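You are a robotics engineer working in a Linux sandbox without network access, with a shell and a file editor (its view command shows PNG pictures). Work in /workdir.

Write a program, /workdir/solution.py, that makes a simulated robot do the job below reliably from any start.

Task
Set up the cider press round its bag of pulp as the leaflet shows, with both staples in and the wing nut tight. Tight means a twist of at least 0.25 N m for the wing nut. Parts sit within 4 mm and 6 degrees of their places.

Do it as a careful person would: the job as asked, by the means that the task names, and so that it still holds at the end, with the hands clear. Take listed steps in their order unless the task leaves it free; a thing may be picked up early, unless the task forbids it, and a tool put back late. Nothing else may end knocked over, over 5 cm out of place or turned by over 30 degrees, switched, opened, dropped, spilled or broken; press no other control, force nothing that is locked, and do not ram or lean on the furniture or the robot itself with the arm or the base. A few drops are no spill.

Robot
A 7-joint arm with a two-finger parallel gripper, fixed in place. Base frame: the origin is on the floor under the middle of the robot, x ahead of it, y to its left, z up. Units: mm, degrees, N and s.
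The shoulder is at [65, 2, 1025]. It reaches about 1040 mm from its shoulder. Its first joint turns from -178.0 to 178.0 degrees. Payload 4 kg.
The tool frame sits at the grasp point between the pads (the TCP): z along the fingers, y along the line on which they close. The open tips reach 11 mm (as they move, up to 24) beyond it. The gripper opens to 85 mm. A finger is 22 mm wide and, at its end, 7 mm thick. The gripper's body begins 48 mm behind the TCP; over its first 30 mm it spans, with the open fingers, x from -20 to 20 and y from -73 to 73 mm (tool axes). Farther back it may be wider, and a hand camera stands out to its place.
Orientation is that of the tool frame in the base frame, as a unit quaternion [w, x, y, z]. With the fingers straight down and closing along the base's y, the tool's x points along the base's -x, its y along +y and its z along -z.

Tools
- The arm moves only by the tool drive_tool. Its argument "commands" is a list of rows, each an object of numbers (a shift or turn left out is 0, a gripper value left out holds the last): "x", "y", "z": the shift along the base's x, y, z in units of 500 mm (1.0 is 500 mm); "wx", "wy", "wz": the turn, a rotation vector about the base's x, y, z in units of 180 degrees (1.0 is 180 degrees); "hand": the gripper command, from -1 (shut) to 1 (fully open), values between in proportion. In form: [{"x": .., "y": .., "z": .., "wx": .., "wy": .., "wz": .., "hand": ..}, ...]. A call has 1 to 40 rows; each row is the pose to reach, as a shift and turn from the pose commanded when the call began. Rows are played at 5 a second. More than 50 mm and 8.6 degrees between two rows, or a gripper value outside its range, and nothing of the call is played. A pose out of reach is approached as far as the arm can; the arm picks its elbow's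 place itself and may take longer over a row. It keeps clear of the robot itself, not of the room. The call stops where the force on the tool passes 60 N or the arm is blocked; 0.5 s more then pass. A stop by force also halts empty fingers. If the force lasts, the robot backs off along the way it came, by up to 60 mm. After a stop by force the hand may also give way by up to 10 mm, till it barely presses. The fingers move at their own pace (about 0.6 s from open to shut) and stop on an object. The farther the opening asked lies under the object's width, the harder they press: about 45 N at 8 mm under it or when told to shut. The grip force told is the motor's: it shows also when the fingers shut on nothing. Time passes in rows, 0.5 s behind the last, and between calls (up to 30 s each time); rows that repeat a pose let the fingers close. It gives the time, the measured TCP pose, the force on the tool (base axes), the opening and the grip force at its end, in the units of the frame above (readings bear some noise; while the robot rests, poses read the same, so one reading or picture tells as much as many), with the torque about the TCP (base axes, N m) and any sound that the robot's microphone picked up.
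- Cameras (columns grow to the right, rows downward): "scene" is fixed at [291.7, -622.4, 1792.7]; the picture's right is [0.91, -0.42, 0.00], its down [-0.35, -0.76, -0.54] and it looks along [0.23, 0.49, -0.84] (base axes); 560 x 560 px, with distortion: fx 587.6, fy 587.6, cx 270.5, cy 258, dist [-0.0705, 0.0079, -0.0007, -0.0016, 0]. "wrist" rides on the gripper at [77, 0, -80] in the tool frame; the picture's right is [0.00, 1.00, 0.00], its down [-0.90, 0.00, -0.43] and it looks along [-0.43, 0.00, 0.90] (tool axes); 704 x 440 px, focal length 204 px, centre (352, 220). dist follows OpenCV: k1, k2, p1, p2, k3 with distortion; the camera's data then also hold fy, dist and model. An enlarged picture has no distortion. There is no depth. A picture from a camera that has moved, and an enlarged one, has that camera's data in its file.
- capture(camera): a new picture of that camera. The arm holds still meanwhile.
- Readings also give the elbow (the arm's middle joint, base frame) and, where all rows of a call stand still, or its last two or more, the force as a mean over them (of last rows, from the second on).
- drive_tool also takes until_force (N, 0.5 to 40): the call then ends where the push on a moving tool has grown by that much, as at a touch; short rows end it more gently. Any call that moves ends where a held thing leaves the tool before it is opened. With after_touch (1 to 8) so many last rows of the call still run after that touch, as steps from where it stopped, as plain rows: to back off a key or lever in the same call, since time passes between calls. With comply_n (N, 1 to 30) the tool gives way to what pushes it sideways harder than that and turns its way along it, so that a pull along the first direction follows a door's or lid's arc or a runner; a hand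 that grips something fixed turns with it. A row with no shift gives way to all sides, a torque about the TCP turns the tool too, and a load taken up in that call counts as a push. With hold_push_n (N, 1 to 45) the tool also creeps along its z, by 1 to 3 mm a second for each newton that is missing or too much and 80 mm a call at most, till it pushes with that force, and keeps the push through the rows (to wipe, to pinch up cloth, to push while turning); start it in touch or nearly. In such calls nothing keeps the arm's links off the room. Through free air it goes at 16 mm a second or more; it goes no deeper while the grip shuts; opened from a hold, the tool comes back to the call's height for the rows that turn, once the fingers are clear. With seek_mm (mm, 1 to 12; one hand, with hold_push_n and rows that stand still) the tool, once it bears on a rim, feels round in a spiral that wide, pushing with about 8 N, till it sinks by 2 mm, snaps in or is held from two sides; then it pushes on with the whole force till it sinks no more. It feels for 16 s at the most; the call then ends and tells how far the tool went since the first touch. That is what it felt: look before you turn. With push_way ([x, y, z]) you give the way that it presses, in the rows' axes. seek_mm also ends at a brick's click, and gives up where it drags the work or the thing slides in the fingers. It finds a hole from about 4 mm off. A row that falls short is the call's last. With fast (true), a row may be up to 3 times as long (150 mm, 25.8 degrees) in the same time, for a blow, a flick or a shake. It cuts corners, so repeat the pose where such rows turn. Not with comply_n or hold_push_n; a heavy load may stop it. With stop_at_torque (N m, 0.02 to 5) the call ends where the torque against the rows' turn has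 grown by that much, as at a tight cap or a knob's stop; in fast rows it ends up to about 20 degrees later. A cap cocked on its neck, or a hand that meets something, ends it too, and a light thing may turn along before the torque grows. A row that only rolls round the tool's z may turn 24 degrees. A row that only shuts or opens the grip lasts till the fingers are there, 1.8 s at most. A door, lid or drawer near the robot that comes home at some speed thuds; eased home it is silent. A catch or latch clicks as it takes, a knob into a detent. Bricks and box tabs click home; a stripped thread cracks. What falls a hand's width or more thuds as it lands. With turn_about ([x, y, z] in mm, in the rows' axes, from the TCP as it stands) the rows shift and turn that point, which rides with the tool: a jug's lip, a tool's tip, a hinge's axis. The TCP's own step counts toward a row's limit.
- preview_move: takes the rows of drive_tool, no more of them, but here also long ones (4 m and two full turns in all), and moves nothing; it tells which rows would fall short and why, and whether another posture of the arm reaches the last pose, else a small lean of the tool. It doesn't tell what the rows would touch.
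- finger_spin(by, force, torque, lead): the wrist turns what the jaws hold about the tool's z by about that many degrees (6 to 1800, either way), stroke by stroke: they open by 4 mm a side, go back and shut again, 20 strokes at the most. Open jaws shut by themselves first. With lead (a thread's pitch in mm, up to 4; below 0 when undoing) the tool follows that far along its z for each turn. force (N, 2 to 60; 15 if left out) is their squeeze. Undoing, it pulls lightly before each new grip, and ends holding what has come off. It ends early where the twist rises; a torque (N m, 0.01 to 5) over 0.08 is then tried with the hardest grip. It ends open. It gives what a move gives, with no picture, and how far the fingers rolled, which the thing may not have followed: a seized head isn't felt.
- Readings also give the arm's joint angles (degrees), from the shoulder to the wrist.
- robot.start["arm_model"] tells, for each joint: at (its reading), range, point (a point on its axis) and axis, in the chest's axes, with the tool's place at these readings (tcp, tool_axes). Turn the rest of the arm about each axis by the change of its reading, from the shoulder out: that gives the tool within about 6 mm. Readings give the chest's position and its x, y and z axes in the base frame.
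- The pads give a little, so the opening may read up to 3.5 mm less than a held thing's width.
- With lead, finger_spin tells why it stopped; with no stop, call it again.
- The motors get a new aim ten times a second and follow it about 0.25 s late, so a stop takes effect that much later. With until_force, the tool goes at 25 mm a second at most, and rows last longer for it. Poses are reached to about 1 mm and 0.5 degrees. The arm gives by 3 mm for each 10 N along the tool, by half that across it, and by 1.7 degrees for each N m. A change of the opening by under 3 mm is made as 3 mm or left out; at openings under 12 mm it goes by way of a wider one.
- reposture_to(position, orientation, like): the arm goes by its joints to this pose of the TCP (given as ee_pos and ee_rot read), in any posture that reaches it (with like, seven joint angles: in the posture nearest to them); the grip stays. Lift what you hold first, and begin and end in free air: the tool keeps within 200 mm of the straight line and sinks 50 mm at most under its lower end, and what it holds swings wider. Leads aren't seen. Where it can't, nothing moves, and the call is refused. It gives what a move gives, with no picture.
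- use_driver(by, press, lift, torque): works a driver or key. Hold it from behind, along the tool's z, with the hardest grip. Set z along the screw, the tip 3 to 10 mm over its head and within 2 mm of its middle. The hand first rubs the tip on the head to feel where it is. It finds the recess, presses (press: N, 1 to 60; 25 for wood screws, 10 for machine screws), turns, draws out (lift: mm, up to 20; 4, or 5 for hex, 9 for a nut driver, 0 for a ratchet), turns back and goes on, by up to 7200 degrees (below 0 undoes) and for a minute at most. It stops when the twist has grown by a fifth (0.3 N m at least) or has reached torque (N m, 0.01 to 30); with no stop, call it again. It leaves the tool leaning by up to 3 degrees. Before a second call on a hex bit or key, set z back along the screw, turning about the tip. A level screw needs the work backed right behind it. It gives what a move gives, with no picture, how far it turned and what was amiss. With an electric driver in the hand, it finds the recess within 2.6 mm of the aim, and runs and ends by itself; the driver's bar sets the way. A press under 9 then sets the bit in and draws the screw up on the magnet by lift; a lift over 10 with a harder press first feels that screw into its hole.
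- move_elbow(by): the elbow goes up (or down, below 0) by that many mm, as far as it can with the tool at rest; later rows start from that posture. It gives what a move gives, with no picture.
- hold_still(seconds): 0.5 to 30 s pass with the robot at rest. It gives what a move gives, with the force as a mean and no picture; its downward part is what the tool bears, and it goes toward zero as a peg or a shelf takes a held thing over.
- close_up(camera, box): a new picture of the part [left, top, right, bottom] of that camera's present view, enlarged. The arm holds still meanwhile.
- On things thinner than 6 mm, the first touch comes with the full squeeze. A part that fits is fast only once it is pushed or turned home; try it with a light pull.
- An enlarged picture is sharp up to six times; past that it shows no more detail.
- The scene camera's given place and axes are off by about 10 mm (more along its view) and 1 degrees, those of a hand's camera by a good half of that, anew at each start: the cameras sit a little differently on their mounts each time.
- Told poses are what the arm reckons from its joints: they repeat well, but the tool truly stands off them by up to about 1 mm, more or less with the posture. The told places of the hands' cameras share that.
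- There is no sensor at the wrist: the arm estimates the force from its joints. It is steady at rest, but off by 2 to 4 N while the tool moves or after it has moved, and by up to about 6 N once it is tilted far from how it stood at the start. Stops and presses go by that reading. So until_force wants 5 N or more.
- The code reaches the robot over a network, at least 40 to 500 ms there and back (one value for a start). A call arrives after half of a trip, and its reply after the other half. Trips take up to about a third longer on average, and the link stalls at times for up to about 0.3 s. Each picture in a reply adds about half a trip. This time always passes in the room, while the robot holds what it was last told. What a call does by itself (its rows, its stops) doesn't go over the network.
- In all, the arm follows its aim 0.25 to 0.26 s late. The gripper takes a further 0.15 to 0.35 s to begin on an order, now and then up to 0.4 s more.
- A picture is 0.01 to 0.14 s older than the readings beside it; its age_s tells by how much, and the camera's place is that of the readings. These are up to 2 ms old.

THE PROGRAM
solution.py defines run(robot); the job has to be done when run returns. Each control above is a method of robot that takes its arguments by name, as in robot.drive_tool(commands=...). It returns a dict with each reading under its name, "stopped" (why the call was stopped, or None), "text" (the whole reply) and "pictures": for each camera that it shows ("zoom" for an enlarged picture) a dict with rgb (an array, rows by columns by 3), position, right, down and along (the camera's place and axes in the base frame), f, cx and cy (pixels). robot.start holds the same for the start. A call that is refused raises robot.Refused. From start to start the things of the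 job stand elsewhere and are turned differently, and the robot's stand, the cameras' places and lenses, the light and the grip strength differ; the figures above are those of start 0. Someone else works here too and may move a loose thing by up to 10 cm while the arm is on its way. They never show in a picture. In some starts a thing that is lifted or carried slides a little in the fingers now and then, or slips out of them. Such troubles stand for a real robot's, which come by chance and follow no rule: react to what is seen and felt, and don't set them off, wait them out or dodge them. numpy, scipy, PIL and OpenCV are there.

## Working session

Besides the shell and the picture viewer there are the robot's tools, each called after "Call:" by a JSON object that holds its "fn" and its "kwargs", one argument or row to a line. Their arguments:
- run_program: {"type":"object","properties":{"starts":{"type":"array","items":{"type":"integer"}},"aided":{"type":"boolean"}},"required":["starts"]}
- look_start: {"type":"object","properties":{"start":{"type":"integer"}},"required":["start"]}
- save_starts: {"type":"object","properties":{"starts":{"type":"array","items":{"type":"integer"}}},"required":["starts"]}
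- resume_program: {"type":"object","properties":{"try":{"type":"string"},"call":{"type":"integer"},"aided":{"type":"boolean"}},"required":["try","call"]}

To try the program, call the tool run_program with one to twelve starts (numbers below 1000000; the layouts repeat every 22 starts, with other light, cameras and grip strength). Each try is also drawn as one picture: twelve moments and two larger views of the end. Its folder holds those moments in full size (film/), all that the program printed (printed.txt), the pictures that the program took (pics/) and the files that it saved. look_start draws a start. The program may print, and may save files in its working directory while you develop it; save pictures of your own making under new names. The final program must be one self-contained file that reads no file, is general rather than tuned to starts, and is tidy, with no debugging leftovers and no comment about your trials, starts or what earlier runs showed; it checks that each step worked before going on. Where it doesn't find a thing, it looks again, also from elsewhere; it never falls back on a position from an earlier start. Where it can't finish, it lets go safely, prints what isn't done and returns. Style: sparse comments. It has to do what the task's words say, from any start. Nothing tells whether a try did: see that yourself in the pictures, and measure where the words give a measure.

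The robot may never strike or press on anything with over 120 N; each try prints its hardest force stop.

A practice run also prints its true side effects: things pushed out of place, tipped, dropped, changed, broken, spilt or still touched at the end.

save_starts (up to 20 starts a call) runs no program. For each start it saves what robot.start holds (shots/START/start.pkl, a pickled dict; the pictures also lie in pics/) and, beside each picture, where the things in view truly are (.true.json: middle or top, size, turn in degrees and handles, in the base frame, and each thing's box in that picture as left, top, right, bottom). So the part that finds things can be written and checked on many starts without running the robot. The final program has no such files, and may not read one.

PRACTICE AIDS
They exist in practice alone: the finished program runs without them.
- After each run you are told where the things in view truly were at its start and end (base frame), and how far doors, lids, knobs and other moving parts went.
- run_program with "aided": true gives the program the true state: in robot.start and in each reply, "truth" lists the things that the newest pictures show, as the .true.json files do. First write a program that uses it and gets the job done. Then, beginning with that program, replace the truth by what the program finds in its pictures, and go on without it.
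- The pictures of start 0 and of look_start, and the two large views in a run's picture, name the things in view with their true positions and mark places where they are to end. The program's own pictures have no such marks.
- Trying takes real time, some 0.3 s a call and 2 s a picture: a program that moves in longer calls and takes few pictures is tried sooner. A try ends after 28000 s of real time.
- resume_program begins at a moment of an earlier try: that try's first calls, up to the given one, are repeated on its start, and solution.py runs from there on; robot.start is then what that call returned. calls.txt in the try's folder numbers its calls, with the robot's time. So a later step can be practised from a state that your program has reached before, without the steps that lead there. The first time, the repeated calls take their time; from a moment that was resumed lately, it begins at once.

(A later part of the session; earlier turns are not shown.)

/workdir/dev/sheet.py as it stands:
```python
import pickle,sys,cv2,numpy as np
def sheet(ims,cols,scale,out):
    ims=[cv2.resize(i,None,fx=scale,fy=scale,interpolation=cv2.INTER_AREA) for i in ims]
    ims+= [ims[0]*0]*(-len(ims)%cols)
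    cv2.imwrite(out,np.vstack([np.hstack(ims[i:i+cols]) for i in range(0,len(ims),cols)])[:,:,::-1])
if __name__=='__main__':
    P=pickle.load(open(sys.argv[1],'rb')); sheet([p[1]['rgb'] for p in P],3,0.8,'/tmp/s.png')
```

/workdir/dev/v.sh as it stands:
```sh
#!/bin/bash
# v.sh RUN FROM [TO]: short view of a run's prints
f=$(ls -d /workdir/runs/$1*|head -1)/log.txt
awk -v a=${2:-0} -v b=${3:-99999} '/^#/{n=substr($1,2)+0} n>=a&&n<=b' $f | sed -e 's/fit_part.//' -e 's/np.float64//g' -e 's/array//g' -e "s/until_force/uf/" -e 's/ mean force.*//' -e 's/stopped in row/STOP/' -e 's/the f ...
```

```bash
cd /workdir/dev; W=250 ./v.sh 031_start122 119 150 | grep -v "^   search\|^   drift"; cat show.py; echo; W=250 ./v.sh 029_start122 86 94
```

```text
#119 t354 work/advance/take/travel/go/go n32 p[618.3 -304.9 910.7] F[1. -0.7 1.4] M[0.22, 0.0, 0.1] gap 27.5 gf 0.1 q[-21 41 -4 78 32 50 84] 
#120 pic51 work/advance/take/grasp
 fit basket half 0.57 moved [-0.6 -0.4 -0.1] [-0.2 -0.1 -0.1] at [706.5 -361. 777.2] yaw 116.1 tilt 89.6
#121 t355 work/advance/take/grasp/go/go n2 p[621.2 -314.4 888.1] F[2.2 -0.2 0.9] M[0.09, 0.28, 0.04] gap 27.5 gf 0.0 q[-22 43 -4 79 33 47 83] 
#122 t359 work/advance/take/grasp/ease n15 {'uf': 10} p[629.4 -344.7 824.6] F[0.7 0.4 1.3] M[-0.08, -0.04, -0.01] gap 27.5 gf 0.0 q[-23 50 -2 77 34 40 82] 
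#123 pic52 work/advance/take/grasp
 fit basket half 0.63 moved [0.4 -0.4 -0.3] [-0.2 0. -0. ] at [706.9 -361.4 776.9] yaw 140.0 tilt 89.8
#124 t362 work/advance/take/grasp n4 p[629.7 -344.5 824.9] F[1.2 0.8 0.6] M[-0.04, 0.23, -0.18] gap 11.2 gf 29.3 q[-23 50 -2 77 34 41 82] 
#125 t364 work/advance/take/go/go n7 p[629.9 -344.6 875.4] F[2.1 0.6 -2.2] M[-0.19, 0.27, -0.15] gap 11.2 gf 29.9 q[-24 46 -4 75 33 46 86] 
#126 t369 work/advance/set_aside/carry/go/go n18 p[568.1 -234.1 871.7] F[0.1 -2.5 -2.3] M[0.29, -0.09, 0.16] gap 11.2 gf 29.5 q[-89 74 -62 97 -15 31 106] 
#127 t372 work/advance/set_aside n0 {'by': 250} p[568.1 -234.7 871.3] F[1.3 -1.9 -2.1] M[0.31, 0.02, 0.16] gap 11.2 gf 29.9 q[-61 54 -9 99 -73 62 148] out of reach, approached as far as the arm can: row 1
#128 pic53 work/advance/set_aside/inspect_hold
 fit basket half 0.31 moved [-2.8 -0.1 4. ] [0.1 -3.6 0.2] at [659.9 -254.2 855.9] yaw 45.1 tilt 3.8
 fit basket half 0.32 moved [-5.9 -0.2 5.5] [0.1 -3.5 0.2] at [659.9 -254.1 852.4] yaw 45.1 tilt 3.8
 fit basket half 0.28 moved [-1.5 -0.1 3.3] [0.2 -3.7 0.1] at [661.8 -252.6 849.7] yaw 45.3 tilt 7.5
 fit basket half 0.31 moved [-6.1 0. 2.4] [-0.1 0.3 0. ] at [659.6 -254.4 849.3] yaw 44.9 tilt 3.5
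 fit basket half 0.31 moved [-1.6 -0.1 0.7] [0. 0. 0.] at [659.5 -254.4 847.6] yaw 44.9 tilt 3.5
 fit basket half 0.41 moved [0.5 -5.2 -1.3] [0.5 0. -2.3] at [654.1 -252. 861.2] yaw 46.5 tilt 1.7
 fit basket half 0.45 moved [-0.5 -0.3 -1.4] [0.5 -0.4 0.3] at [652.7 -252.6 861.3] yaw 46.8 tilt 1.4
 fit basket half 0.40 moved [0.1 -4.8 0.1] [-2.4 0.3 0.2] at [656.8 -250.3 847.6] yaw 42.6 tilt 3.3
 fit basket half 0.44 moved [1.6 -0.1 -1.3] [0.3 1. -0.1] at [656.3 -250.6 849.7] yaw 42.9 tilt 2.3
 fit basket half 0.26 moved [-4.8 -0.3 7.6] [0.2 -7.3 0.3] at [661.9 -252.6 852.6] yaw 45.2 tilt 7.6
 fit basket half 0.33 moved [-1.6 0. -2.4] [-0.2 4.6 -0.2] at [659.6 -254.3 852.1] yaw 45.0 tilt 3.1
 fit basket half 0.46 moved [0.1 -0.1 -0.4] [0.2 -0.3 0.1] at [652.4 -252.7 861.6] yaw 47.0 tilt 1.5
 fit basket half 0.48 moved [-4.2 -0.2 0.8] [0.5 -1.5 0.3] at [651.5 -253.1 857.4] yaw 47.4 tilt 2.6
 fit basket half 0.35 moved [0.1 -0.3 -0.7] [8.6 -12.2 7.9] at [657.4 -255.9 860.5] yaw 50.8 tilt 16.6
 fit basket half 0.32 moved [1.4 -0. -0.5] [-0.1 -0.1 -0. ] at [657.5 -255.8 862. ] yaw 50.7 tilt 16.6
 fit basket half 0.48 moved [0.1 -0.1 -0.3] [0.3 -0.2 0.2] at [651.2 -253.2 857.6] yaw 47.6 tilt 2.7
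 fit basket half 0.48 moved [1.5 -0.1 -0.9] [0.2 -0.1 0.1] at [651.1 -253.2 859.3] yaw 47.7 tilt 2.8
 fit basket half 0.25 moved [0.1 -0.3 -0.1] [0.1 0.1 0.1] at [657.8 -255.5 860.2] yaw 45.1 tilt 0.4
#129 t378 work/advance/set_aside/ease n26 {'uf': 7} p[575.1 -233.1 800.4] F[-0.3 -1.9 1. ] M[0.12, 0.25, -0.21] gap 11.2 gf 29.9 q[-62 64 -11 98 -79 60 159] STOP 24: touch
#130 t380 work/advance/set_aside/release n4 p[575.1 -233.1 800.3] F[0.3 -1.6 0.7] M[0.14, 0.07, -0.27] gap 16.8 gf 0.1 q[-62 64 -11 98 -79 60 159] 
#131 t382 work/advance/set_aside/release/go/go n7 p[575. -233.2 825.1] F[1.8 -3.6 0. ] M[0.32, -0.02, 0.15] gap 16.8 gf 0.0 q[-62 61 -11 99 -78 60 156] 
#132 t384 work/advance/set_aside/release/go/go n5 p[574.8 -233.3 885.3] F[-0.3 -1.3 -0.2] M[0.11, -0.18, -0.1] gap 16.8 gf 0.1 q[-62 53 -12 101 -77 62 150] 
 plan basket half [657.5 -255.9 790.1] cost 2.10 (([74.7, 0. , 116.3]), 29, ([-20.6, 662.9, 855.5, 0. , -0. , 155.6]), ([-12.7, 569.4, 887.4, 0.1, 0.1, 12.6])) 0.1s
#133 t390 work/advance/take/travel/go/go n29 p[679.9 -232.1 950.3] F[1.7 0.6 0.8] M[-0.07, 0.17, 0.0] gap 28.8 gf 0.0 q[-21 56 0 34 0 90 156] 
#134 pic54 work/advance/take/grasp
 fit basket half 0.59 moved [-7.8 -2.8 -0. ] [0. 0. 5.5] at [649.7 -258.7 790.1] yaw 50.5 tilt 0.0
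#135 t392 work/advance/take/grasp/go/go n2 p[669.2 -233. 925.2] F[1.6 0.7 0.2] M[-0.26, -0.05, -0.1] gap 28.8 gf 0.1 q[-21 54 -1 42 1 84 161] 
#136 t396 work/advance/take/grasp/ease n15 {'uf': 10} p[669.8 -233.9 855.7] F[0.8 0.3 0.9] M[-0.04, 0.15, 0.0] gap 28.8 gf 0.1 q[-21 57 0 50 0 73 162] 
#137 pic55 work/advance/take/grasp
 fit basket half 0.66 moved [-1. 0.1 -0. ] [-0. -0. 1.1] at [648.7 -258.6 790.1] yaw 51.5 tilt 0.0
#138 t397 work/advance/take/grasp/ease n2 {'uf': 10} p[668.4 -232.7 855.7] F[1.7 0.3 -0.2] M[-0.07, 0.18, -0.02] gap 28.8 gf 0.0 q[-21 56 0 51 0 73 163] 
#139 t399 work/advance/take/grasp n4 p[668.4 -232.7 855.5] F[1.1 0.6 0.1] M[-0.06, 0.2, -0.07] gap 8.8 gf 30.1 q[-21 56 0 51 0 73 163] 
#140 t401 work/advance/take/go/go n7 p[668.3 -232.5 905.2] F[1.1 1.3 -0.8] M[-0.24, 0.02, -0.02] gap 8.8 gf 29.7 q[-21 54 0 46 0 79 162] 
#141 t406 k/advance/set_in_place/bring/carry/go/go n23 p[614.4 -174.8 966.3] F[0.5 -0.6 -0.4] M[-0.05, -0.12, -0.01] gap 8.8 gf 29.5 q[-4 42 29 62 -19 80 30] 
#142 pic56 /advance/set_in_place/bring/inspect_hold
 fit basket half 0.63 moved [-1.3 0.3 0.5] [-0.2 -0.2 -0. ] at [613.7 -142.3 900.1] yaw -89.8 tilt 0.4
 fit basket half 0.61 moved [-0.4 0.3 -0.5] [-0. -0.3 -0.2] at [614.6 -142.2 901.2] yaw -89.6 tilt 0.5
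#143 t409 work/advance/set_in_place/bring/ease n21 {'uf': 8} p[614.1 -149.2 970.3] F[1.5 -0.9 -0.8] M[0.02, 0.19, 0.02] gap 9.2 gf 29.9 q[0 40 29 65 -18 78 27] STOP 7: touch
!! TROUBLE the basket half met something on its way down
#144 t413 work/back_off/ease n9 {'uf': 20} p[613.8 -148.5 1030.1] F[0.7 0.5 -2.3] M[-0.18, -0.01, -0.2] gap 9.2 gf 29.7 q[-2 39 29 57 -17 87 25] 
#145 t415 k/advance/set_in_place/bring/carry/go/go n9 p[614. -175. 959.] F[1.1 1.2 -1.2] M[-0.23, 0.04, 0.08] gap 9.2 gf 29.9 q[-5 42 28 64 -18 78 29] 
#146 pic57 /advance/set_in_place/bring/inspect_hold
 fit basket half 0.54 moved [-0.9 0.3 0.1] [-0.1 -1. -0.4] at [614.1 -143. 894.4] yaw -89.6 tilt 1.3
 fit basket half 0.44 moved [-2.3 0.2 13.9] [0.1 -4.2 -0.5] at [612.6 -142.9 880.5] yaw -89.5 tilt 4.4
 fit basket half 0.48 moved [-0.7 0.2 2.5] [-0.3 -1.5 0.2] at [611.9 -143.1 878. ] yaw -89.7 tilt 5.9
 fit basket half 0.54 moved [-0.1 0.2 0. ] [-0.2 -0. -0.2] at [614. -143.3 894.3] yaw -89.5 tilt 1.3
 fit basket half 0.52 moved [0.6 0.1 -1.5] [0. -0. -0.2] at [614.5 -143.3 895.8] yaw -89.2 tilt 1.3
 fit basket half 0.60 moved [-0.1 1.7 0.2] [-2.2 -0.4 -0.1] at [614.9 -144.5 894.2] yaw -89.8 tilt 2.2
 fit basket half 0.60 moved [-0.3 -0.1 0.5] [0.1 -0.1 0. ] at [614.6 -144.4 893.7] yaw -89.9 tilt 2.2
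 fit basket half 0.54 moved [-0.1 0.2 0. ] [-0.2 -0. -0.2] at [614. -143.3 894.3] yaw -89.5 tilt 1.3
 fit basket half 0.52 moved [0.6 0.1 -1.5] [0. -0. -0.2] at [614.5 -143.3 895.8] yaw -89.2 tilt 1.3
 fit basket half 0.48 moved [-0.1 0.2 -0. ] [0.1 -0.1 -0.3] at [614.9 -142.9 894.5] yaw -89.6 tilt 0.4
 fit basket half 0.55 moved [-1.2 0.4 -1.3] [-0.5 -1.8 -0.1] at [613.7 -143.3 895.8] yaw -89.6 tilt 2.2
 fit basket half 0.61 moved [-0.2 0. 0.3] [-0. -0. 0.] at [614.4 -144.4 893.4] yaw -89.9 tilt 2.2
 fit basket half 0.62 moved [-0.1 0. 0.1] [-0. -0. 0.] at [614.3 -144.4 893.3] yaw -90.0 tilt 2.3
 fit basket half 0.48 moved [-0.1 0.2 -0. ] [0.1 -0.1 -0.3] at [614.9 -142.9 894.5] yaw -89.6 tilt 0.4
 fit basket half 0.55 moved [-1.2 0.4 -1.3] [-0.5 -1.8 -0.1] at [613.7 -143.3 895.8] yaw -89.6 tilt 2.2
 fit basket half 0.62 moved [-0. 0. 0.] [-0. 0. 0.] at [614.2 -144.4 893.3] yaw -90.0 tilt 2.3
 fit basket half 0.62 moved [-0. 0. 0.] [-0. -0. 0.] at [614.2 -144.4 893.2] yaw -90.0 tilt 2.3
 fit basket half 0.48 moved [-0.1 0.2 -0. ] [0.1 -0.1 -0.3] at [614.9 -142.9 894.5] yaw -89.6 tilt 0.4
#147 t418 work/advance/set_in_place/bring/ease n20 {'uf': 8} p[614. -152.9 960.8] F[0.4 -2.3 0.2] M[-0.4, 0.0, -0.11] gap 9.2 gf 29.4 q[-2 41 28 66 -20 78 29] STOP 7: touch
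!! TROUBLE the basket half met something on its way down
#148 t422 work/back_off/ease n9 {'uf': 20} p[614.6 -151.9 1019.5] F[0.9 0.1 -1. ] M[-0.13, 0.1, -0.21] gap 9.2 gf 29.3 q[-4 40 28 57 -20 87 27] 
#149 t426 k/advance/put_down/set_aside/carry/go/go n17 p[653.3 -275.9 924. ] F[1.7 -0.1 -1.3] M[-0.11, 0.04, 0.0] gap 9.2 gf 29.9 q[-22 57 11 37 -9 89 118] 
#150 pic58 /advance/put_down/set_aside/inspect_hold
 fit basket half 0.49 moved [-3.8 -0.1 -2.3] [0.4 -6.2 0.3] at [620.9 -279.8 861.3] yaw 0.1 tilt 6.1
 fit basket half 0.46 moved [-0. 0.2 8.2] [-0.2 -0.4 0.4] at [620.8 -275.9 850.8] yaw -0.2 tilt 0.3
 fit basket half 0.47 moved [0. 0.1 -0.5] [-0. -0.1 0.1] at [620.9 -275.9 851.3] yaw -0.3 tilt 0.4
 fit basket half 0.50 moved [-0.7 0. 2.3] [-0.2 -0.4 0.2] at [620.9 -280.5 859. ] yaw -0.1 tilt 6.5
 fit basket half 0.52 moved [-0.3 -0.1 0.4] [-0.1 -0.2 0.1] at [620.8 -280.8 858.6] yaw -0.2 tilt 6.7
 fit basket half 0.42 moved [0. 2.1 0.7] [-0.6 -0.5 -0.2] at [623. -275.9 858.3] yaw 0.4 tilt 0.7
 fit basket half 0.51 moved [0.3 0.1 1.9] [-0.3 -1.2 0.1] at [623. -275.6 856.4] yaw 0.3 tilt 1.8
 fit basket half 0.50 moved [-0.2 -0.1 -0.3] [0.1 -0.2 0. ] at [620.7 -281.1 858.9] yaw -0.2 tilt 6.9
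 fit basket half 0.49 moved [-0.2 -0.1 -0.2] [0.2 -0.2 -0. ] at [620.6 -281.3 859.1] yaw -0.2 tilt 7.1
 fit basket half 0.49 moved [-5. -0.4 -0.6] [0.4 -7.1 0.5] at [620.6 -281. 859.5] yaw -0.1 tilt 7.0
 fit basket half 0.50 moved [-0.4 -0.2 0.1] [0.2 -0.4 0. ] at [620.4 -281.4 859.4] yaw -0.1 tilt 7.4
 fit basket half 0.50 moved [-0.2 -0.1 -0.3] [0.1 -0.2 0. ] at [620.7 -281.1 858.9] yaw -0.2 tilt 6.9
 fit basket half 0.49 moved [-0.2 -0.1 -0.2] [0.2 -0.2 -0. ] at [620.6 -281.3 859.1] yaw -0.2 tilt 7.1
 fit basket half 0.38 moved [0.1 -0.3 -0.5] [4.1 -7.1 -7.7] at [620.6 -275.9 859.6] yaw 8.0 tilt 7.7
 fit basket half 0.38 moved [0.1 -0.1 -0.2] [0.3 -0.2 -0. ] at [620.5 -275.8 859.8] yaw 8.0 tilt 8.1
 fit basket half 0.50 moved [-0.2 -0.1 -0.3] [0.1 -0.2 0. ] at [620.7 -281.1 858.9] yaw -0.2 tilt 6.9
 fit basket half 0.49 moved [-0.2 -0.1 -0.2] [0.2 -0.2 -0. ] at [620.6 -281.3 859.1] yaw -0.2 tilt 7.1
 fit basket half 0.33 moved [0.5 0.3 0.3] [0. 0.2 -0.4] at [621.3 -275.5 858.7] yaw 0.5 tilt 0.4
from sol import *
from sheet import sheet
import pickle,sys,glob
KINDS={k.name:k for k in (PRESS,HOLDER,LEAFLET,HALF,STAPLE,LID,NOTCHED,PLAIN,PLATE,NUT)}
def load(run):
    L=pickle.load(open(sorted(glob.glob(f'/workdir/runs/{run}*/log.pkl'),key=len)[0],'rb'))
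    for e in L:
        if e[0]['rgb'].ndim<3: e[0]['rgb']=cv2.imdecode(e[0]['rgb'],1)
    return L
def entry(e):
    return View(e[0],e[1],e[2]),[Thing(KINDS[n],T) for n,T in e[3]]
if __name__=='__main__':
    L=load(sys.argv[1]); ims=[]; raw='raw' in sys.argv; ks=[int(a) for a in sys.argv[2:] if a!='raw']
    for k in ks:
        v,things=entry(L[k]); im=v.rgb.copy()
        for t in [] if raw else things:
            m=Match(t.kind.shape,t.T,v,1.0,[o for o in things if o is not t])
            for uv,met in zip(v.project(m.points),m.met): cv2.circle(im,tuple(int(round(a)) for a in uv),1,(0,255,0) if met else (255,0,255),-1)
        cv2.putText(im,f'{k}: {L[k][4]}',(5,20),0,.6,(255,255,0),2); ims.append(im)
    sheet(ims,*((3,.7) if len(ks)>4 else (2,.9) if len(ks)>1 else (1,1.3)),'/tmp/s.png')

#86 t370 work/advance/take/grasp/ease n15 {'uf': 10} p[774.3 -327.9 857.5] F[0.8 0.2 0.6] M[-0.09, 0.07, -0.1] gap 28.8 gf 0.1 q[-27 68 -6 28 3 69 8] 
#87 pic39 work/advance/take/grasp
 fit basket half 0.80 moved [0.1 -0.1 -0. ] [0. 0. -0.2] at [789. -298.6 790.2] yaw -107.4 tilt 0.0
#88 t372 work/advance/take/grasp n4 p[774.3 -327.8 857.4] F[1.5 -0.5 0.8] M[-0.06, 0.24, -0.17] gap 8.8 gf 29.9 q[-27 68 -6 28 3 69 8] 
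#89 t374 work/advance/take/go/go n7 p[773.9 -327.8 907.5] F[0.5 0. -2.2] M[-0.1, -0.14, 0.07] gap 8.8 gf 30.0 q[-26 67 -5 20 3 78 8] 
#90 t378 k/advance/set_in_place/bring/carry/go/go n15 p[610.4 -174.2 977.1] F[0.7 -0.2 -1.3] M[-0.03, 0.05, -0.14] gap 8.8 gf 29.7 q[-31 30 -16 82 3 54 17] 
#91 pic40 /advance/set_in_place/bring/inspect_hold
 fit basket half 0.75 moved [-0.4 -0.2 -0.8] [-0. -0.4 -0.7] at [615.1 -141.7 911.2] yaw -89.4 tilt 0.5
 fit basket half 0.73 moved [-0.2 -0.3 -0.6] [0.2 -0.4 -0.6] at [615.4 -141.6 911.1] yaw -89.4 tilt 0.7
#92 t384 work/advance/set_in_place/bring/ease n22 {'uf': 8} p[609.8 -128.1 903. ] F[0.2 -0.2 -0.6] M[-0.06, -0.24, -0.05] gap 8.8 gf 29.8 q[-24 33 -14 93 6 39 10] 
#93 pic41 /advance/set_in_place/bring/inspect_hold
 fit basket half 0.64 moved [0. 0.5 0. ] [-0.9 0.1 -0.4] at [615.4 -96.4 836.7] yaw -89.9 tilt 0.9
 fit basket half 0.64 moved [0. 0.5 0. ] [-0.8 0.1 -0.4] at [615.4 -96.4 836.7] yaw -89.8 tilt 0.8
 drift [-0.2 0. -0. ]
#94 t388 work/advance/set_in_place/lower/ease n16 {'uf': 7} p[610.3 -126. 893.6] F[1.4 -0.5 0.7] M[0.01, 0.0, 0.05] gap 9.2 gf 29.8 q[-25 34 -14 93 5 38 10] STOP 13: touch
!! TROUBLE the basket half did not go down into its place
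```

```bash
cd /workdir/dev; python3 show.py 031_start122 22 51 54 56 raw
```

```text
(no output)
```

View /tmp/s.png

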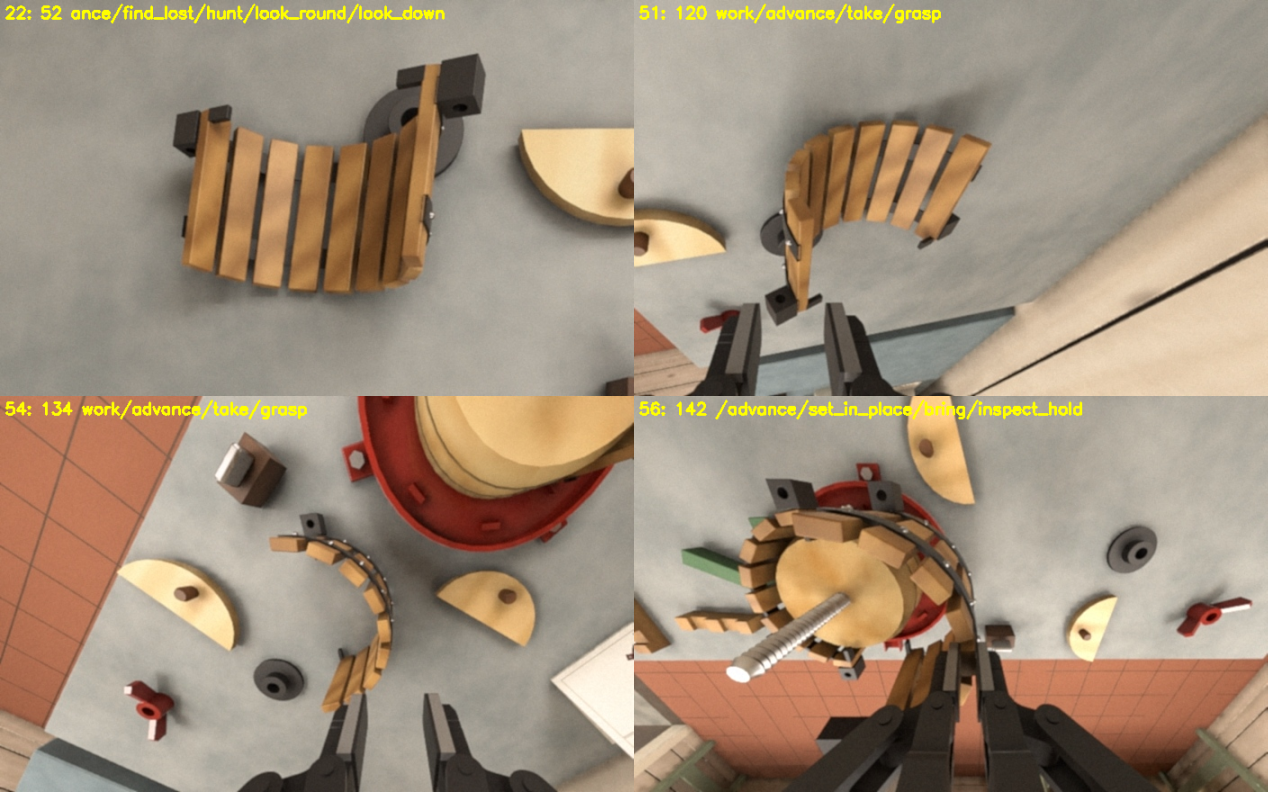

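```bash
cd /workdir; cat src/c_see.py
```

```text
# ---------------------------------------------------------------- seeing

# How a fit may move a thing (three shifts, three turns): the spans it searches, then the spreads it allows.
ON_TABLE = (8, 8, 0, 0, 0, 7), (10, 10, 0.05, 0.02, 0.02, 10)
UNCALIBRATED = (7, 7, 14, 0, 0, 0), (10, 10, 10, 0.7, 0.7, 10)
IN_HAND = (5, 0, 5, 0, 8, 0), (4, 0.6, 4, 2, 8, 2)
UNMOVED = (0, 0, 0, 0, 0, 0), (1, 0.6, 0.6, 0.7, 0.7, 1.2)
END_ON = (0, 0, 4, 0, 0, 0), (0.15, 0.4, 3, 0.5, 0.3, 0.5)
ON_PRESS = (4, 4, 0, 0, 0, 5), (4, 4, 2, 2, 2, 5)
ON_SPINDLE = (0, 0, 9, 0, 0, 16), (1, 1, 5, 1, 1, 8)
MEASURED = (3, 3, 0, 0, 0, 3), (2, 2, 0.4, 0.6, 0.6, 2)
ASKEW = (4, 4, 6, 0, 0, 0), (4, 4, 4, 5, 5, 5)
FOUND = 0.42


def ramp(x, zero, one):
    return np.clip((x - zero) / (one - zero), 0, 1)


class View:
    """One picture of the hand camera; mount is where the camera truly sits against its told place."""

    def __init__(self, picture, gap, mount):
        self.rgb = picture['rgb']
        self.size = np.array(self.rgb.shape[1::-1])
        self.f, self.centre = picture['f'], np.array([picture['cx'], picture['cy']]) - 0.5
        axes = np.array([picture['right'], picture['down'], picture['along']]).T
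        self.told = frame(Rotation.from_matrix(axes).as_matrix(), picture['position'])
        self.tool, self.gap = self.told @ inv(CAMERA), round(gap * 2) / 2
        self.T = self.told @ mount
        self.tone = cv2.GaussianBlur(np.log(self.rgb.astype(np.float32) + 25), (0, 0), 0.8)

    @property
    def eye(self):
        return self.T[:3, 3]

    def project(self, points):
        q = (points - self.eye) @ self.T[:3, :3]
        return self.centre + self.f * q[..., :2] / np.maximum(q[..., 2:], 1)

    def holds(self, uv, margin=3):
        return ((uv > margin) & (uv < self.size - 1 - margin)).all(-1)

    def shows(self, thing, others=None):
        """Whether some of the thing is in the picture; given others, whether most of it is, unhidden."""
        points = apply(thing.T, thing.kind.shape.corners)
        inside = self.holds(self.project(points))
        return inside.mean() > 0.25 if others is None else (inside & ~self.blocked(points, others)).mean() > 0.7

    def blocked(self, points, things):
        hidden = np.zeros(len(points), bool)
        for shape, T in [(hand_shape(self.gap, False), self.tool)] + [(t.kind.shape, t.T) for t in things]:
            rays, reach = points - self.eye, apply(T, shape.middle) - self.eye
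            nearest = rays * np.clip(rays @ reach / (rays * rays).sum(1), 0, 1)[:, None]
            near = ~hidden & (norm(nearest - reach, axis=1) < shape.radius)
            if near.any():
                hidden[near] = shape.hides(apply(inv(T), points[near]), apply(inv(T), self.eye), 0.5)
        return hidden

    def open_area(self, things):
        """Mask of the pixels that neither the fingers nor these things cover."""
        mask = np.ones(self.size[::-1], np.uint8)
        for shape, T in [(hand_shape(self.gap, False), self.tool)] + [(t.kind.shape, t.T) for t in things]:
            for solid in shape.solids:
                uv = np.clip(self.project(apply(T, solid.reshape(-1, 3))), -20000, 20000)
                cv2.fillConvexPoly(mask, cv2.convexHull(uv.round().astype(np.int32)), 0)
        return cv2.erode(mask, np.ones((5, 5), np.uint8))

    def colours(self):
        """How much each pixel looks like each material, judged against the grey of the table."""
        log = np.log(cv2.GaussianBlur(self.rgb.astype(np.float32), (0, 0), 0.7) + 10)
        a, b, light = log[..., 0] - log[..., 1], log[..., 1] - log[..., 2], log.mean(2)
        grey = (self.open_area([]) > 0) & (abs(a) < 0.3) & (b > -0.2) & (b < 0.35) & (light > 3.9)
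        for _ in range(2):
            ref = [np.median(c[grey]) if grey.any() else 0 for c in (a, b, light)]
            grey &= (abs(a - ref[0]) < 0.07) & (abs(b - ref[1]) < 0.1)
        a, b, light = a - ref[0], b - ref[1], light - ref[2]
        plain = ramp(abs(a), 0.18, 0.1) * ramp(abs(b), 0.22, 0.14)
        return {'red': ramp(a - 0.5 * np.maximum(b, 0), 0.34, 0.5),
                'wood': ramp(a + 0.1 * (self.rgb[..., 0] > 235), 0.0, 0.08) * ramp(b, 0.1, 0.2) * ramp(a - b, 0.3, 0.18),
                'green': ramp(a, -0.08, -0.18),
                'steel': 0.55 + 0.45 * ramp(abs(a), 0.25, 0.15) * ramp(abs(b), 0.3, 0.18),
                'dark': ramp(light, -0.3, -0.55) * plain,
                'brown': ramp(a, 0.08, 0.16) * ramp(a, 0.52, 0.42) * ramp(light, -0.1, -0.3) * ramp(b - a, 0.06, -0.02),
                'white': ramp(light, 0.1, 0.25) * plain}

    def slopes(self, uv, across, steps):
        """The picture's contrast at these steps (px) across a line through each point."""
        steps = np.r_[steps[0] - 1, steps, steps[-1] + 1]
        strip = 0
        for side in (-1.5, 0, 1.5):
            xy = (uv + side * across[:, ::-1] * [1, -1])[:, None] + steps[None, :, None] * across[:, None]
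            strip = strip + cv2.remap(self.tone, xy.astype(np.float32), None, cv2.INTER_LINEAR,
                                      borderMode=cv2.BORDER_REPLICATE) / 3
        return norm(strip[:, 2:] - strip[:, :-2], axis=2)


class Match:
    """The edges of a shape at a pose, each paired with the best edge within reach (mm) in a view."""

    def __init__(self, shape, T, view, reach, others=None):
        rows = shape.visible_edges(apply(inv(T), view.eye))
        points, along = apply(T, rows[:, 0]), rows[:, 1] @ T[:3, :3].T
        keep = view.holds(view.project(points))
        if others is not None:
            keep[keep] = ~view.blocked(points[keep], others)
        rays = unit(points - view.eye)
        keep &= norm(np.cross(rays, along), axis=1) > 0.3
        self.points, self.count = points[keep], int(keep.sum())
        self.way = unit(np.cross(rays[keep], along[keep]))
        self.miss = self.weight = self.met = np.zeros(0)
        if not self.count:
            return
        uv = view.project(self.points)
        line = view.project(self.points + 0.2 * along[keep]) - uv
        across = unit(line[:, ::-1] * [1, -1])
        self.slant = np.arctan2(across[:, 1], across[:, 0])
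        self.scale = ((view.project(self.points + 0.2 * self.way) - uv) * across).sum(1) / 0.2
        pixels = max(2.0, reach * np.median(abs(self.scale)))
        steps = np.arange(-int(pixels) - 1, int(pixels) + 2)
        slope = view.slopes(uv, across, steps)
        self.peaks = slope[:, 1:-1] * (slope[:, 1:-1] >= slope[:, :-2]) * (slope[:, 1:-1] >= slope[:, 2:])
        best = (np.sqrt(self.peaks) * np.exp(-0.7 * (steps[1:-1] / pixels) ** 2)).argmax(1)
        before, at, after = (slope[np.arange(self.count), best + k] for k in range(3))
        offset = steps[1:-1][best] + np.clip(0.5 * (before - after) / np.minimum(before - 2 * at + after, -1e-6), -0.5, 0.5)
        strength = self.peaks[np.arange(self.count), best]
        self.miss = offset / self.scale
        self.met = (strength > 0.05) & ((abs(offset) < 1.0) | (abs(self.miss) < 0.6))
        self.weight = (ramp(strength, 0.02, 0.15) / (1 + (offset / max(0.7, 0.35 * pixels)) ** 2) ** 2
                       * min(1, 150 / self.count) / (0.3 ** 2 + (0.5 / self.scale) ** 2))

    def jacobian(self, about, axes):
        return np.c_[self.way @ axes, np.radians(np.cross(self.points - about, self.way) @ axes)]


def nudged(T, step, about, axes):
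    return shifted(turned(T, axes @ step[3:], about), axes @ step[:3])


def sweep(thing, views, others, spans, axes):
    """Of a grid of shifts and turns within these spans, takes the one that lays most edges on edges."""
    grid = np.array(list(itertools.product(*[np.linspace(-s, s, 15) if s else [0] for s in spans])))
    reach = norm(spans[:3]) + np.radians(norm(spans[3:])) * thing.kind.shape.radius
    score = -1e-3 * norm(grid, axis=1)
    for m in (Match(thing.kind.shape, thing.T, view, reach, others) for view in views):
        if m.count:
            some = np.arange(0, m.count, m.count // 250 + 1)
            blur = max(0.7, max(spans[:3]) / 12 * np.median(abs(m.scale)))
            proof = gaussian_filter1d(np.sqrt(ramp(m.peaks, 0.03, 0.3)), blur, axis=1)
            offsets = (m.jacobian(thing.middle, axes) * m.scale[:, None])[some] @ grid.T + proof.shape[1] / 2
            score = score + blur * proof[some[:, None], np.clip(offsets.astype(int), 0, proof.shape[1] - 1)].sum(0)
    thing.T = nudged(thing.T, grid[score.argmax()], thing.middle, axes)


def fit(thing, views, others=(), freedom=ON_TABLE, axes=np.eye(3)):
    """Moves the thing until its edges lie on those in the views; returns the share that does."""
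    spans, sigma = np.array(freedom, float)
    if not thing.kind.period:
        spans[3:] *= abs(thing.T[:3, 2] @ axes) < 0.9
    views = [v for v in views if v.shows(thing)]
    if spans.any():
        sweep(thing, views, others, spans, axes)
    stiffness, total = 1 / np.square(sigma), np.zeros(6)
    for reach in (2.5, 2, 1.5, 1):
        H, g = np.diag(stiffness), -stiffness * total
        for view in views:
            m = Match(thing.kind.shape, thing.T, view, reach, others)
            J = m.jacobian(thing.middle, axes)
            H, g = H + J.T @ (J * m.weight[:, None]), g + J.T @ (m.weight * m.miss)
        step = np.linalg.solve(H, g)
        thing.T, total = nudged(thing.T, step, thing.middle, axes), total + step
    return agreement(thing, views, others)


def drift(things, view, others):
    """How far these things, taken as one, appear shifted from where they are known to be."""
    shift = np.zeros(3)
    for reach in (2, 1.5, 1):
        H, g = np.eye(3), -shift
        for thing in things:
            m = Match(thing.kind.shape, shifted(thing.T, shift), view, reach, [t for t in others if t is not thing])
            H, g = H + m.way.T @ (m.way * m.weight[:, None]), g + m.way.T @ (m.weight * m.miss)
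        shift = shift + np.linalg.solve(H, g)
    return shift


def agreement(thing, views, others=()):
    met = np.concatenate([[]] + [Match(thing.kind.shape, thing.T, v, 1.0, others).met for v in views])
    return met.sum() / (len(met) + 10)


def colour_share(thing, views, others=()):
    colour, spots = next(iter(thing.kind.spots.items()))
    points, seen = apply(thing.T, spots), []
    for view in views:
        uv = view.project(points)
        uv = uv[view.holds(uv) & ~view.blocked(points, others)].round().astype(int)
        seen += list(view.colours[colour][uv[:, 1], uv[:, 0]])
    return sum(seen) / (len(seen) + 1)


def confirm(thing, views, others, freedom=ON_TABLE):
    """Scores a thing near its known pose by edges and colour, and refines that pose if it is there."""
    seen = Thing(thing.kind, thing.T)
    score = fit(seen, views, others, freedom) * np.sqrt(colour_share(seen, views, others))
    if score > FOUND:
        thing.T = seen.T
    return score


def fit_held(thing, view):
    """Fits a thing in the fingers; it counts as slid only where a wider search fits clearly better."""
    axes = view.tool[:3, :3]
    if thing.kind is STAPLE and angle_between(thing.T[:3, 2], -axes[:, 2]) < 25:
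        if (score := fit(thing, [view], (), END_ON, axes)) > 0.55:
            return score
    start, best = thing.T, (fit(thing, [view], (), IN_HAND, axes), thing.T)
    for spans in ((14, 0, 14, 0, 24, 0), (0, 5, 0, 20, 0, 20), (8, 0, 8, 0, 50, 0), (0, 0, 0, 12, 12, 55)):
        for T in (start, best[1]) if best[0] < 0.62 else ():
            thing.T = T
            fit(thing, [view], (), (spans, (4, 2, 4, 5, 8, 5)), axes)
            best = max(best, (fit(thing, [view], (), IN_HAND, axes), thing.T), key=lambda b: b[0])
    thing.T = start
    if (score := fit(thing, [view], (), UNMOVED, axes)) < max(best[0] - 0.1, 0.55):
        score, thing.T = max(best, (score, thing.T), key=lambda b: b[0])
    return score


def face_press(press, view):
    """Turns the press to where its feet and spout are seen; returns the share of its edges that fit."""
    spots = np.vstack([[[x, y, 28] for x in (-117, -123, -129) for y in (-9, -3, 3, 9)],
                       *round_about([[[x, y, 4] for x in (114, 121, 128) for y in (-10, 10)]], 0, 120, 240)])
    yaws = np.arange(0, 360, 2)
    uv = view.project(np.array([apply(press.T @ pose(yaw=yaw), spots) for yaw in yaws]))
    red = cv2.remap(view.colours['red'], uv.astype(np.float32), None, cv2.INTER_LINEAR).mean(1)
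    options = []
    for _ in range(3):
        option = Thing(PRESS, press.T @ pose(yaw=yaws[red.argmax()]))
        options.append((fit(option, [view], (), UNCALIBRATED), red.max(), option.T))
        red[abs(wrap(yaws - yaws[red.argmax()])) < 15] = 0
    score, _, press.T = max(options, key=lambda o: o[0] + 0.2 * o[1])
    return score


def find_pads(view):
    """The finger pads as this view shows them, whatever the camera's mount."""
    found = []
    for shift in [np.zeros(3), *(6 * np.eye(3)), *(-6 * np.eye(3))]:
        pads = Thing(Kind('pads', pad_shape(view.gap), []), shifted(view.tool, shift))
        for span in (7, 2):
            score = fit(pads, [view], None, ((span, span, span, 0, 0, 0), (5, 5, 5, 0.6, 0.6, 0.6)), view.T[:3, :3])
        found.append((score, pads))
    return max(found, key=lambda f: f[0])


def calibrate(press, sights, mount):
    """Fits the press and the camera's mount together. A sight is a view and a thing (the press or
    the pads) as found in that view alone; its edges are paired there."""
    stiffness, pairs = 1 / np.square([50, 50, 50, 0.02, 0.02, 50, 20, 20, 20, 2, 2, 2]), []
    for view, thing in sights:
        m = Match(thing.kind.shape, thing.T, view, 1.2, () if thing.kind is PRESS else None)
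        rays = unit(apply(inv(view.T), m.points + m.way * m.miss[:, None]))
        pairs.append((view, thing.kind is PRESS, m, apply(inv(thing.T), m.points), rays, m.way @ view.T[:3, :3]))
    for _ in range(8):
        H, g = np.diag(stiffness), -stiffness * np.r_[np.zeros(6), mount[:3, 3], rotvec(mount)]
        for view, fixed, m, points, rays, ways in pairs:
            T = view.told @ mount
            m.points, m.way = apply(press.T if fixed else view.tool, points), ways @ T[:3, :3].T
            reach = m.points - T[:3, 3]
            miss = ((norm(reach, axis=1)[:, None] * rays @ T[:3, :3].T - reach) * m.way).sum(1)
            J = np.c_[fixed * m.jacobian(press.T[:3, 3], np.eye(3)), -m.jacobian(T[:3, 3], T[:3, :3])]
            weight = m.weight * (1 if fixed else 0.2)
            H, g = H + J.T @ (J * weight[:, None]), g + J.T @ (weight * miss)
        step = np.linalg.solve(H, g)
        press.T = nudged(press.T, step[:6], press.T[:3, 3], np.eye(3))
        mount = mount @ frame(rotation(step[9:]), step[6:9])
    for view, _ in sights:
        view.T = view.told @ mount
    return mount


class Search:
    """Finds things on a level patch (its frame and x, y limits) by colour, then by their edges."""
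    CELL, PAD = 3.0, 95

    def __init__(self, views, patch, limits, known):
        self.views, self.patch, self.known = views, patch, list(known)
        margin = self.CELL * self.PAD
        self.xs, self.ys = (np.arange(a - margin, b + margin, self.CELL) for a, b in (limits[:2], limits[2:]))
        self.cover([])

    def cover(self, things):
        self.known += things
        self.open, self.layers = [v.open_area(self.known).astype(np.float32) for v in self.views], {}

    def layer(self, colour, height):
        """How well the views agree that this colour is at each cell of this level."""
        if (colour, height) not in self.layers:
            cells = apply(self.patch, np.stack(np.meshgrid(self.xs, self.ys, [height], indexing='ij'), -1)[:, :, 0])
            seen, value = [], []
            for view, area in zip(self.views, self.open):
                uv = view.project(cells).astype(np.float32)
                seen.append(cv2.remap(area, uv, None, cv2.INTER_NEAREST))
                value.append(cv2.remap(view.colours[colour], uv, None, cv2.INTER_LINEAR))
            seen, value = np.array(seen), np.array(value)
            mean = (seen * value).sum(0) / np.maximum(seen.sum(0), 1)
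            least = (value + 1 - seen).min(0)
            layer = np.where(seen.any(0), (mean + np.minimum(least, mean)) / 2, 0.25)
            self.layers[colour, height] = cv2.GaussianBlur(layer, (0, 0), 0.8)
        return self.layers[colour, height]

    def guesses(self, kind, count):
        skin = kind.shape.skin
        low, high = skin.min(0) - 12, skin.max(0) + 12
        grid = np.mgrid[low[0]:high[0]:2, low[1]:high[1]:2].reshape(2, -1).T
        away, nearest = cKDTree(skin[:, :2]).query(grid, 12)
        ring = np.c_[grid, skin[nearest, 2].mean(1)][abs(away[:, 0] - 6) < 1]
        ring = spread(ring[ring[:, 2] < 80], 32)
        groups = [(colour, spots, 0.3 if k else 1.0) for k, (colour, spots) in enumerate(kind.spots.items())]
        total = sum(weight for _, _, weight in groups)
        groups.append((groups[0][0], ring, -0.6))
        period, step = max(kind.period, 1), min(10, 450 / kind.shape.radius)
        yaws = np.arange(-50, 50, step) if kind is LEAFLET else np.arange(0, period, step)
        nx, ny = len(self.xs) - 2 * self.PAD, len(self.ys) - 2 * self.PAD
        scores = np.zeros((len(yaws), nx, ny), np.float32)
        for score, yaw in zip(scores, yaws):
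            for colour, spots, weight in groups:
                for x, y, z in apply(pose(yaw=yaw), spots):
                    i, j = self.PAD + round(x / self.CELL), self.PAD + round(y / self.CELL)
                    score += weight / total / len(spots) * self.layer(colour, 6 * round(z / 6))[i:i + nx, j:j + ny]
        for _ in range(count):
            k, i, j = np.unravel_index(scores.argmax(), scores.shape)
            if scores[k, i, j] < 0.2:
                return
            yield self.patch @ pose(self.xs[self.PAD + i], self.ys[self.PAD + j], 0, yaws[k])
            near = abs(wrap(yaws - yaws[k], period)) < 3.1 * step
            scores[near, max(i - 4, 0):i + 5, max(j - 4, 0):j + 5] = 0

    def best(self, kind, tries=20, freedom=ON_TABLE):
        best = 0.0, None
        for k, T in enumerate(self.guesses(kind, tries)):
            thing = Thing(kind, T)
            score = fit(thing, self.views, self.known, freedom) * np.sqrt(colour_share(thing, self.views, self.known))
            if score > best[0] and gap_between(kind.shape.skin, thing.T, self.known) > -4:
                best = score, thing
            if best[0] > (0.66 if k < 4 else FOUND + 0.1):
                break
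        return best


class Hunt:
    """Finds a part that fell near a point of the table, however it lies and on whatever is there,
    by the edges that nothing known accounts for."""
    CELL, REACH, PAD, WAYS = 3.0, 42, 45, 8

    def __init__(self, views, centre, known):
        self.views, self.centre, self.known = views, centre, known
        self.proofs = [self.strange_edges(view) for view in views]
        size = 2 * (self.REACH + self.PAD) + 1
        points = np.vstack([apply(t.T, t.kind.shape.skin) for t in known]) - centre
        cells = np.clip((points[:, :2] / self.CELL).round().astype(int) + size // 2, 0, size - 1)
        heights = np.zeros((size, size), np.float32)
        np.maximum.at(heights, tuple(cells.T), points[:, 2])
        self.heights = cv2.erode(cv2.dilate(heights, np.ones((2, 2))), np.ones((3, 3)))

    def way_of(self, match):
        return np.round(match.slant / np.pi * self.WAYS).astype(int) % self.WAYS

    def strange_edges(self, view):
        """For each direction, a picture of how well an unexplained edge runs that way; one under the other."""
        scale = view.f / norm(self.centre - view.eye)
        dx, dy = (cv2.Sobel(view.tone, -1, *order) / 4 for order in ((1, 0), (0, 1)))
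        free = np.array([view.open_area([t for t in self.known if t.kind is LEAFLET])] * self.WAYS)
        for thing in self.known:
            m = Match(thing.kind.shape, thing.T, view, 1, [t for t in self.known if t is not thing])
            for uv, way in zip(view.project(m.points).round().astype(int).tolist(), self.way_of(m) if m.count else ()):
                for near in (way - 1, way, way + 1):
                    cv2.circle(free[near % self.WAYS], uv, round(2 * scale + 0.5), 0, -1)
        layers = []
        for angle, mask in zip(np.arange(self.WAYS) * np.pi / self.WAYS, free):
            c, s = np.float32([np.cos(angle), np.sin(angle)])
            proof = mask * ramp(norm(c * dx + s * dy, axis=2) - 1.5 * norm(c * dy - s * dx, axis=2), 0.02, 0.12)
            proof = cv2.GaussianBlur(cv2.dilate(proof, np.ones([round(2.5 * scale) | 1] * 2)), (0, 0), scale)
            layers.append(proof - 0.7 * cv2.GaussianBlur(proof, (0, 0), 10 * scale))
        return np.vstack(layers)

    def guess(self, kind, T):
        """The best spot for a part turned like this, on what lies below or under the tray: its score and pose."""
        under = apply(T, kind.shape.skin)
        under = spread(under[under[:, 2] < 30], 40)
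        n = 2 * self.REACH + 1
        cells = (under[:, :2] / self.CELL).round().astype(int) + self.PAD
        z = np.max([self.heights[i:i + n, j:j + n] - up for (i, j), up in zip(cells, under[:, 2])], axis=0, initial=0)
        spots = np.c_[self.CELL * (np.indices((n, n)).reshape(2, -1).T - self.REACH), z.ravel()]
        beneath = spots[(spots[:, 2] > 0) & (spots[:, 2] < 48)] * [1, 1, 0]
        spots = np.vstack([spots, beneath] if kind is STAPLE else [spots]) + self.centre
        score = np.zeros(len(spots))
        for view, proof in zip(self.views, self.proofs):
            m = Match(kind.shape, shifted(T, self.centre), view, 1)
            if m.count:
                some = np.linspace(0, m.count - 1, 70).astype(int)
                a, b = (np.float32(p @ view.T[:3, :3]) for p in (spots - view.eye, m.points[some] - self.centre))
                zoom = np.float32(view.f) / np.maximum(a[:, None, 2] + b[:, 2], 1)
                u, v = (np.clip((a[:, None, k] + b[:, k]) * zoom + np.float32(view.centre[k]), 0, int(view.size[k]) - 1)
                        for k in (0, 1))
                score += cv2.remap(proof, u, v + np.float32(self.way_of(m)[some] * view.size[1]), cv2.INTER_NEAREST).mean(1)
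        return score.max(), shifted(T, spots[score.argmax()])

    def settle(self, thing):
        for spans in ((5, 5, 0, 0, 0, 6), (0, 0, 14, 20, 20, 0), (3, 3, 0, 0, 0, 3)):
            score = fit(thing, self.views, self.known, (spans, ASKEW[1]))
        gap = min(gap_between(thing.kind.shape.skin, thing.T, self.known), thing.kind.bottom(thing.T) - self.centre[2])
        return score * np.sqrt(colour_share(thing, self.views, self.known)) * ramp(abs(gap), 9, 4)

    def candidates(self, kind, tilts):
        """Scores and fits of the part, from guesses for each way it can lie, at each of these tilts."""
        found = []
        for k, rest in enumerate(kind.rests):
            guesses, kept = [], []
            for tilt in tilts:
                leant = kind.grounded(turned(rest, tilt, np.zeros(3)), 0)
                span = 360 if any(tilt) or k and kind.period else max(kind.period, 1)
                yaws = np.arange(0, span, min(10, 300 / kind.shape.radius))
                guesses += [self.guess(kind, pose(yaw=yaw) @ leant) for yaw in yaws]
            for _, T in sorted(guesses, key=lambda g: -g[0]):
                if len(kept) < 4 + len(tilts) and all(norm(rotvec(T @ inv(o))) > 12 or norm((T - o)[:3, 3]) > 20
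                                                      for o in kept):
                    kept.append(T)
            found += [(self.settle(thing), thing) for thing in (Thing(kind, T) for T in kept)]
        return found


def gap_between(points, T, things, limit=30.0):
    """The least distance from points given in the frame T to these things, up to the limit."""
    points = apply(T, points)
    low, high = points.min(0), points.max(0)
    for thing in things:
        if norm(np.clip(thing.middle, low, high) - thing.middle) < thing.kind.shape.radius + limit:
            limit = thing.kind.shape.least_distance(apply(inv(thing.T), points), limit)
    return limit
```

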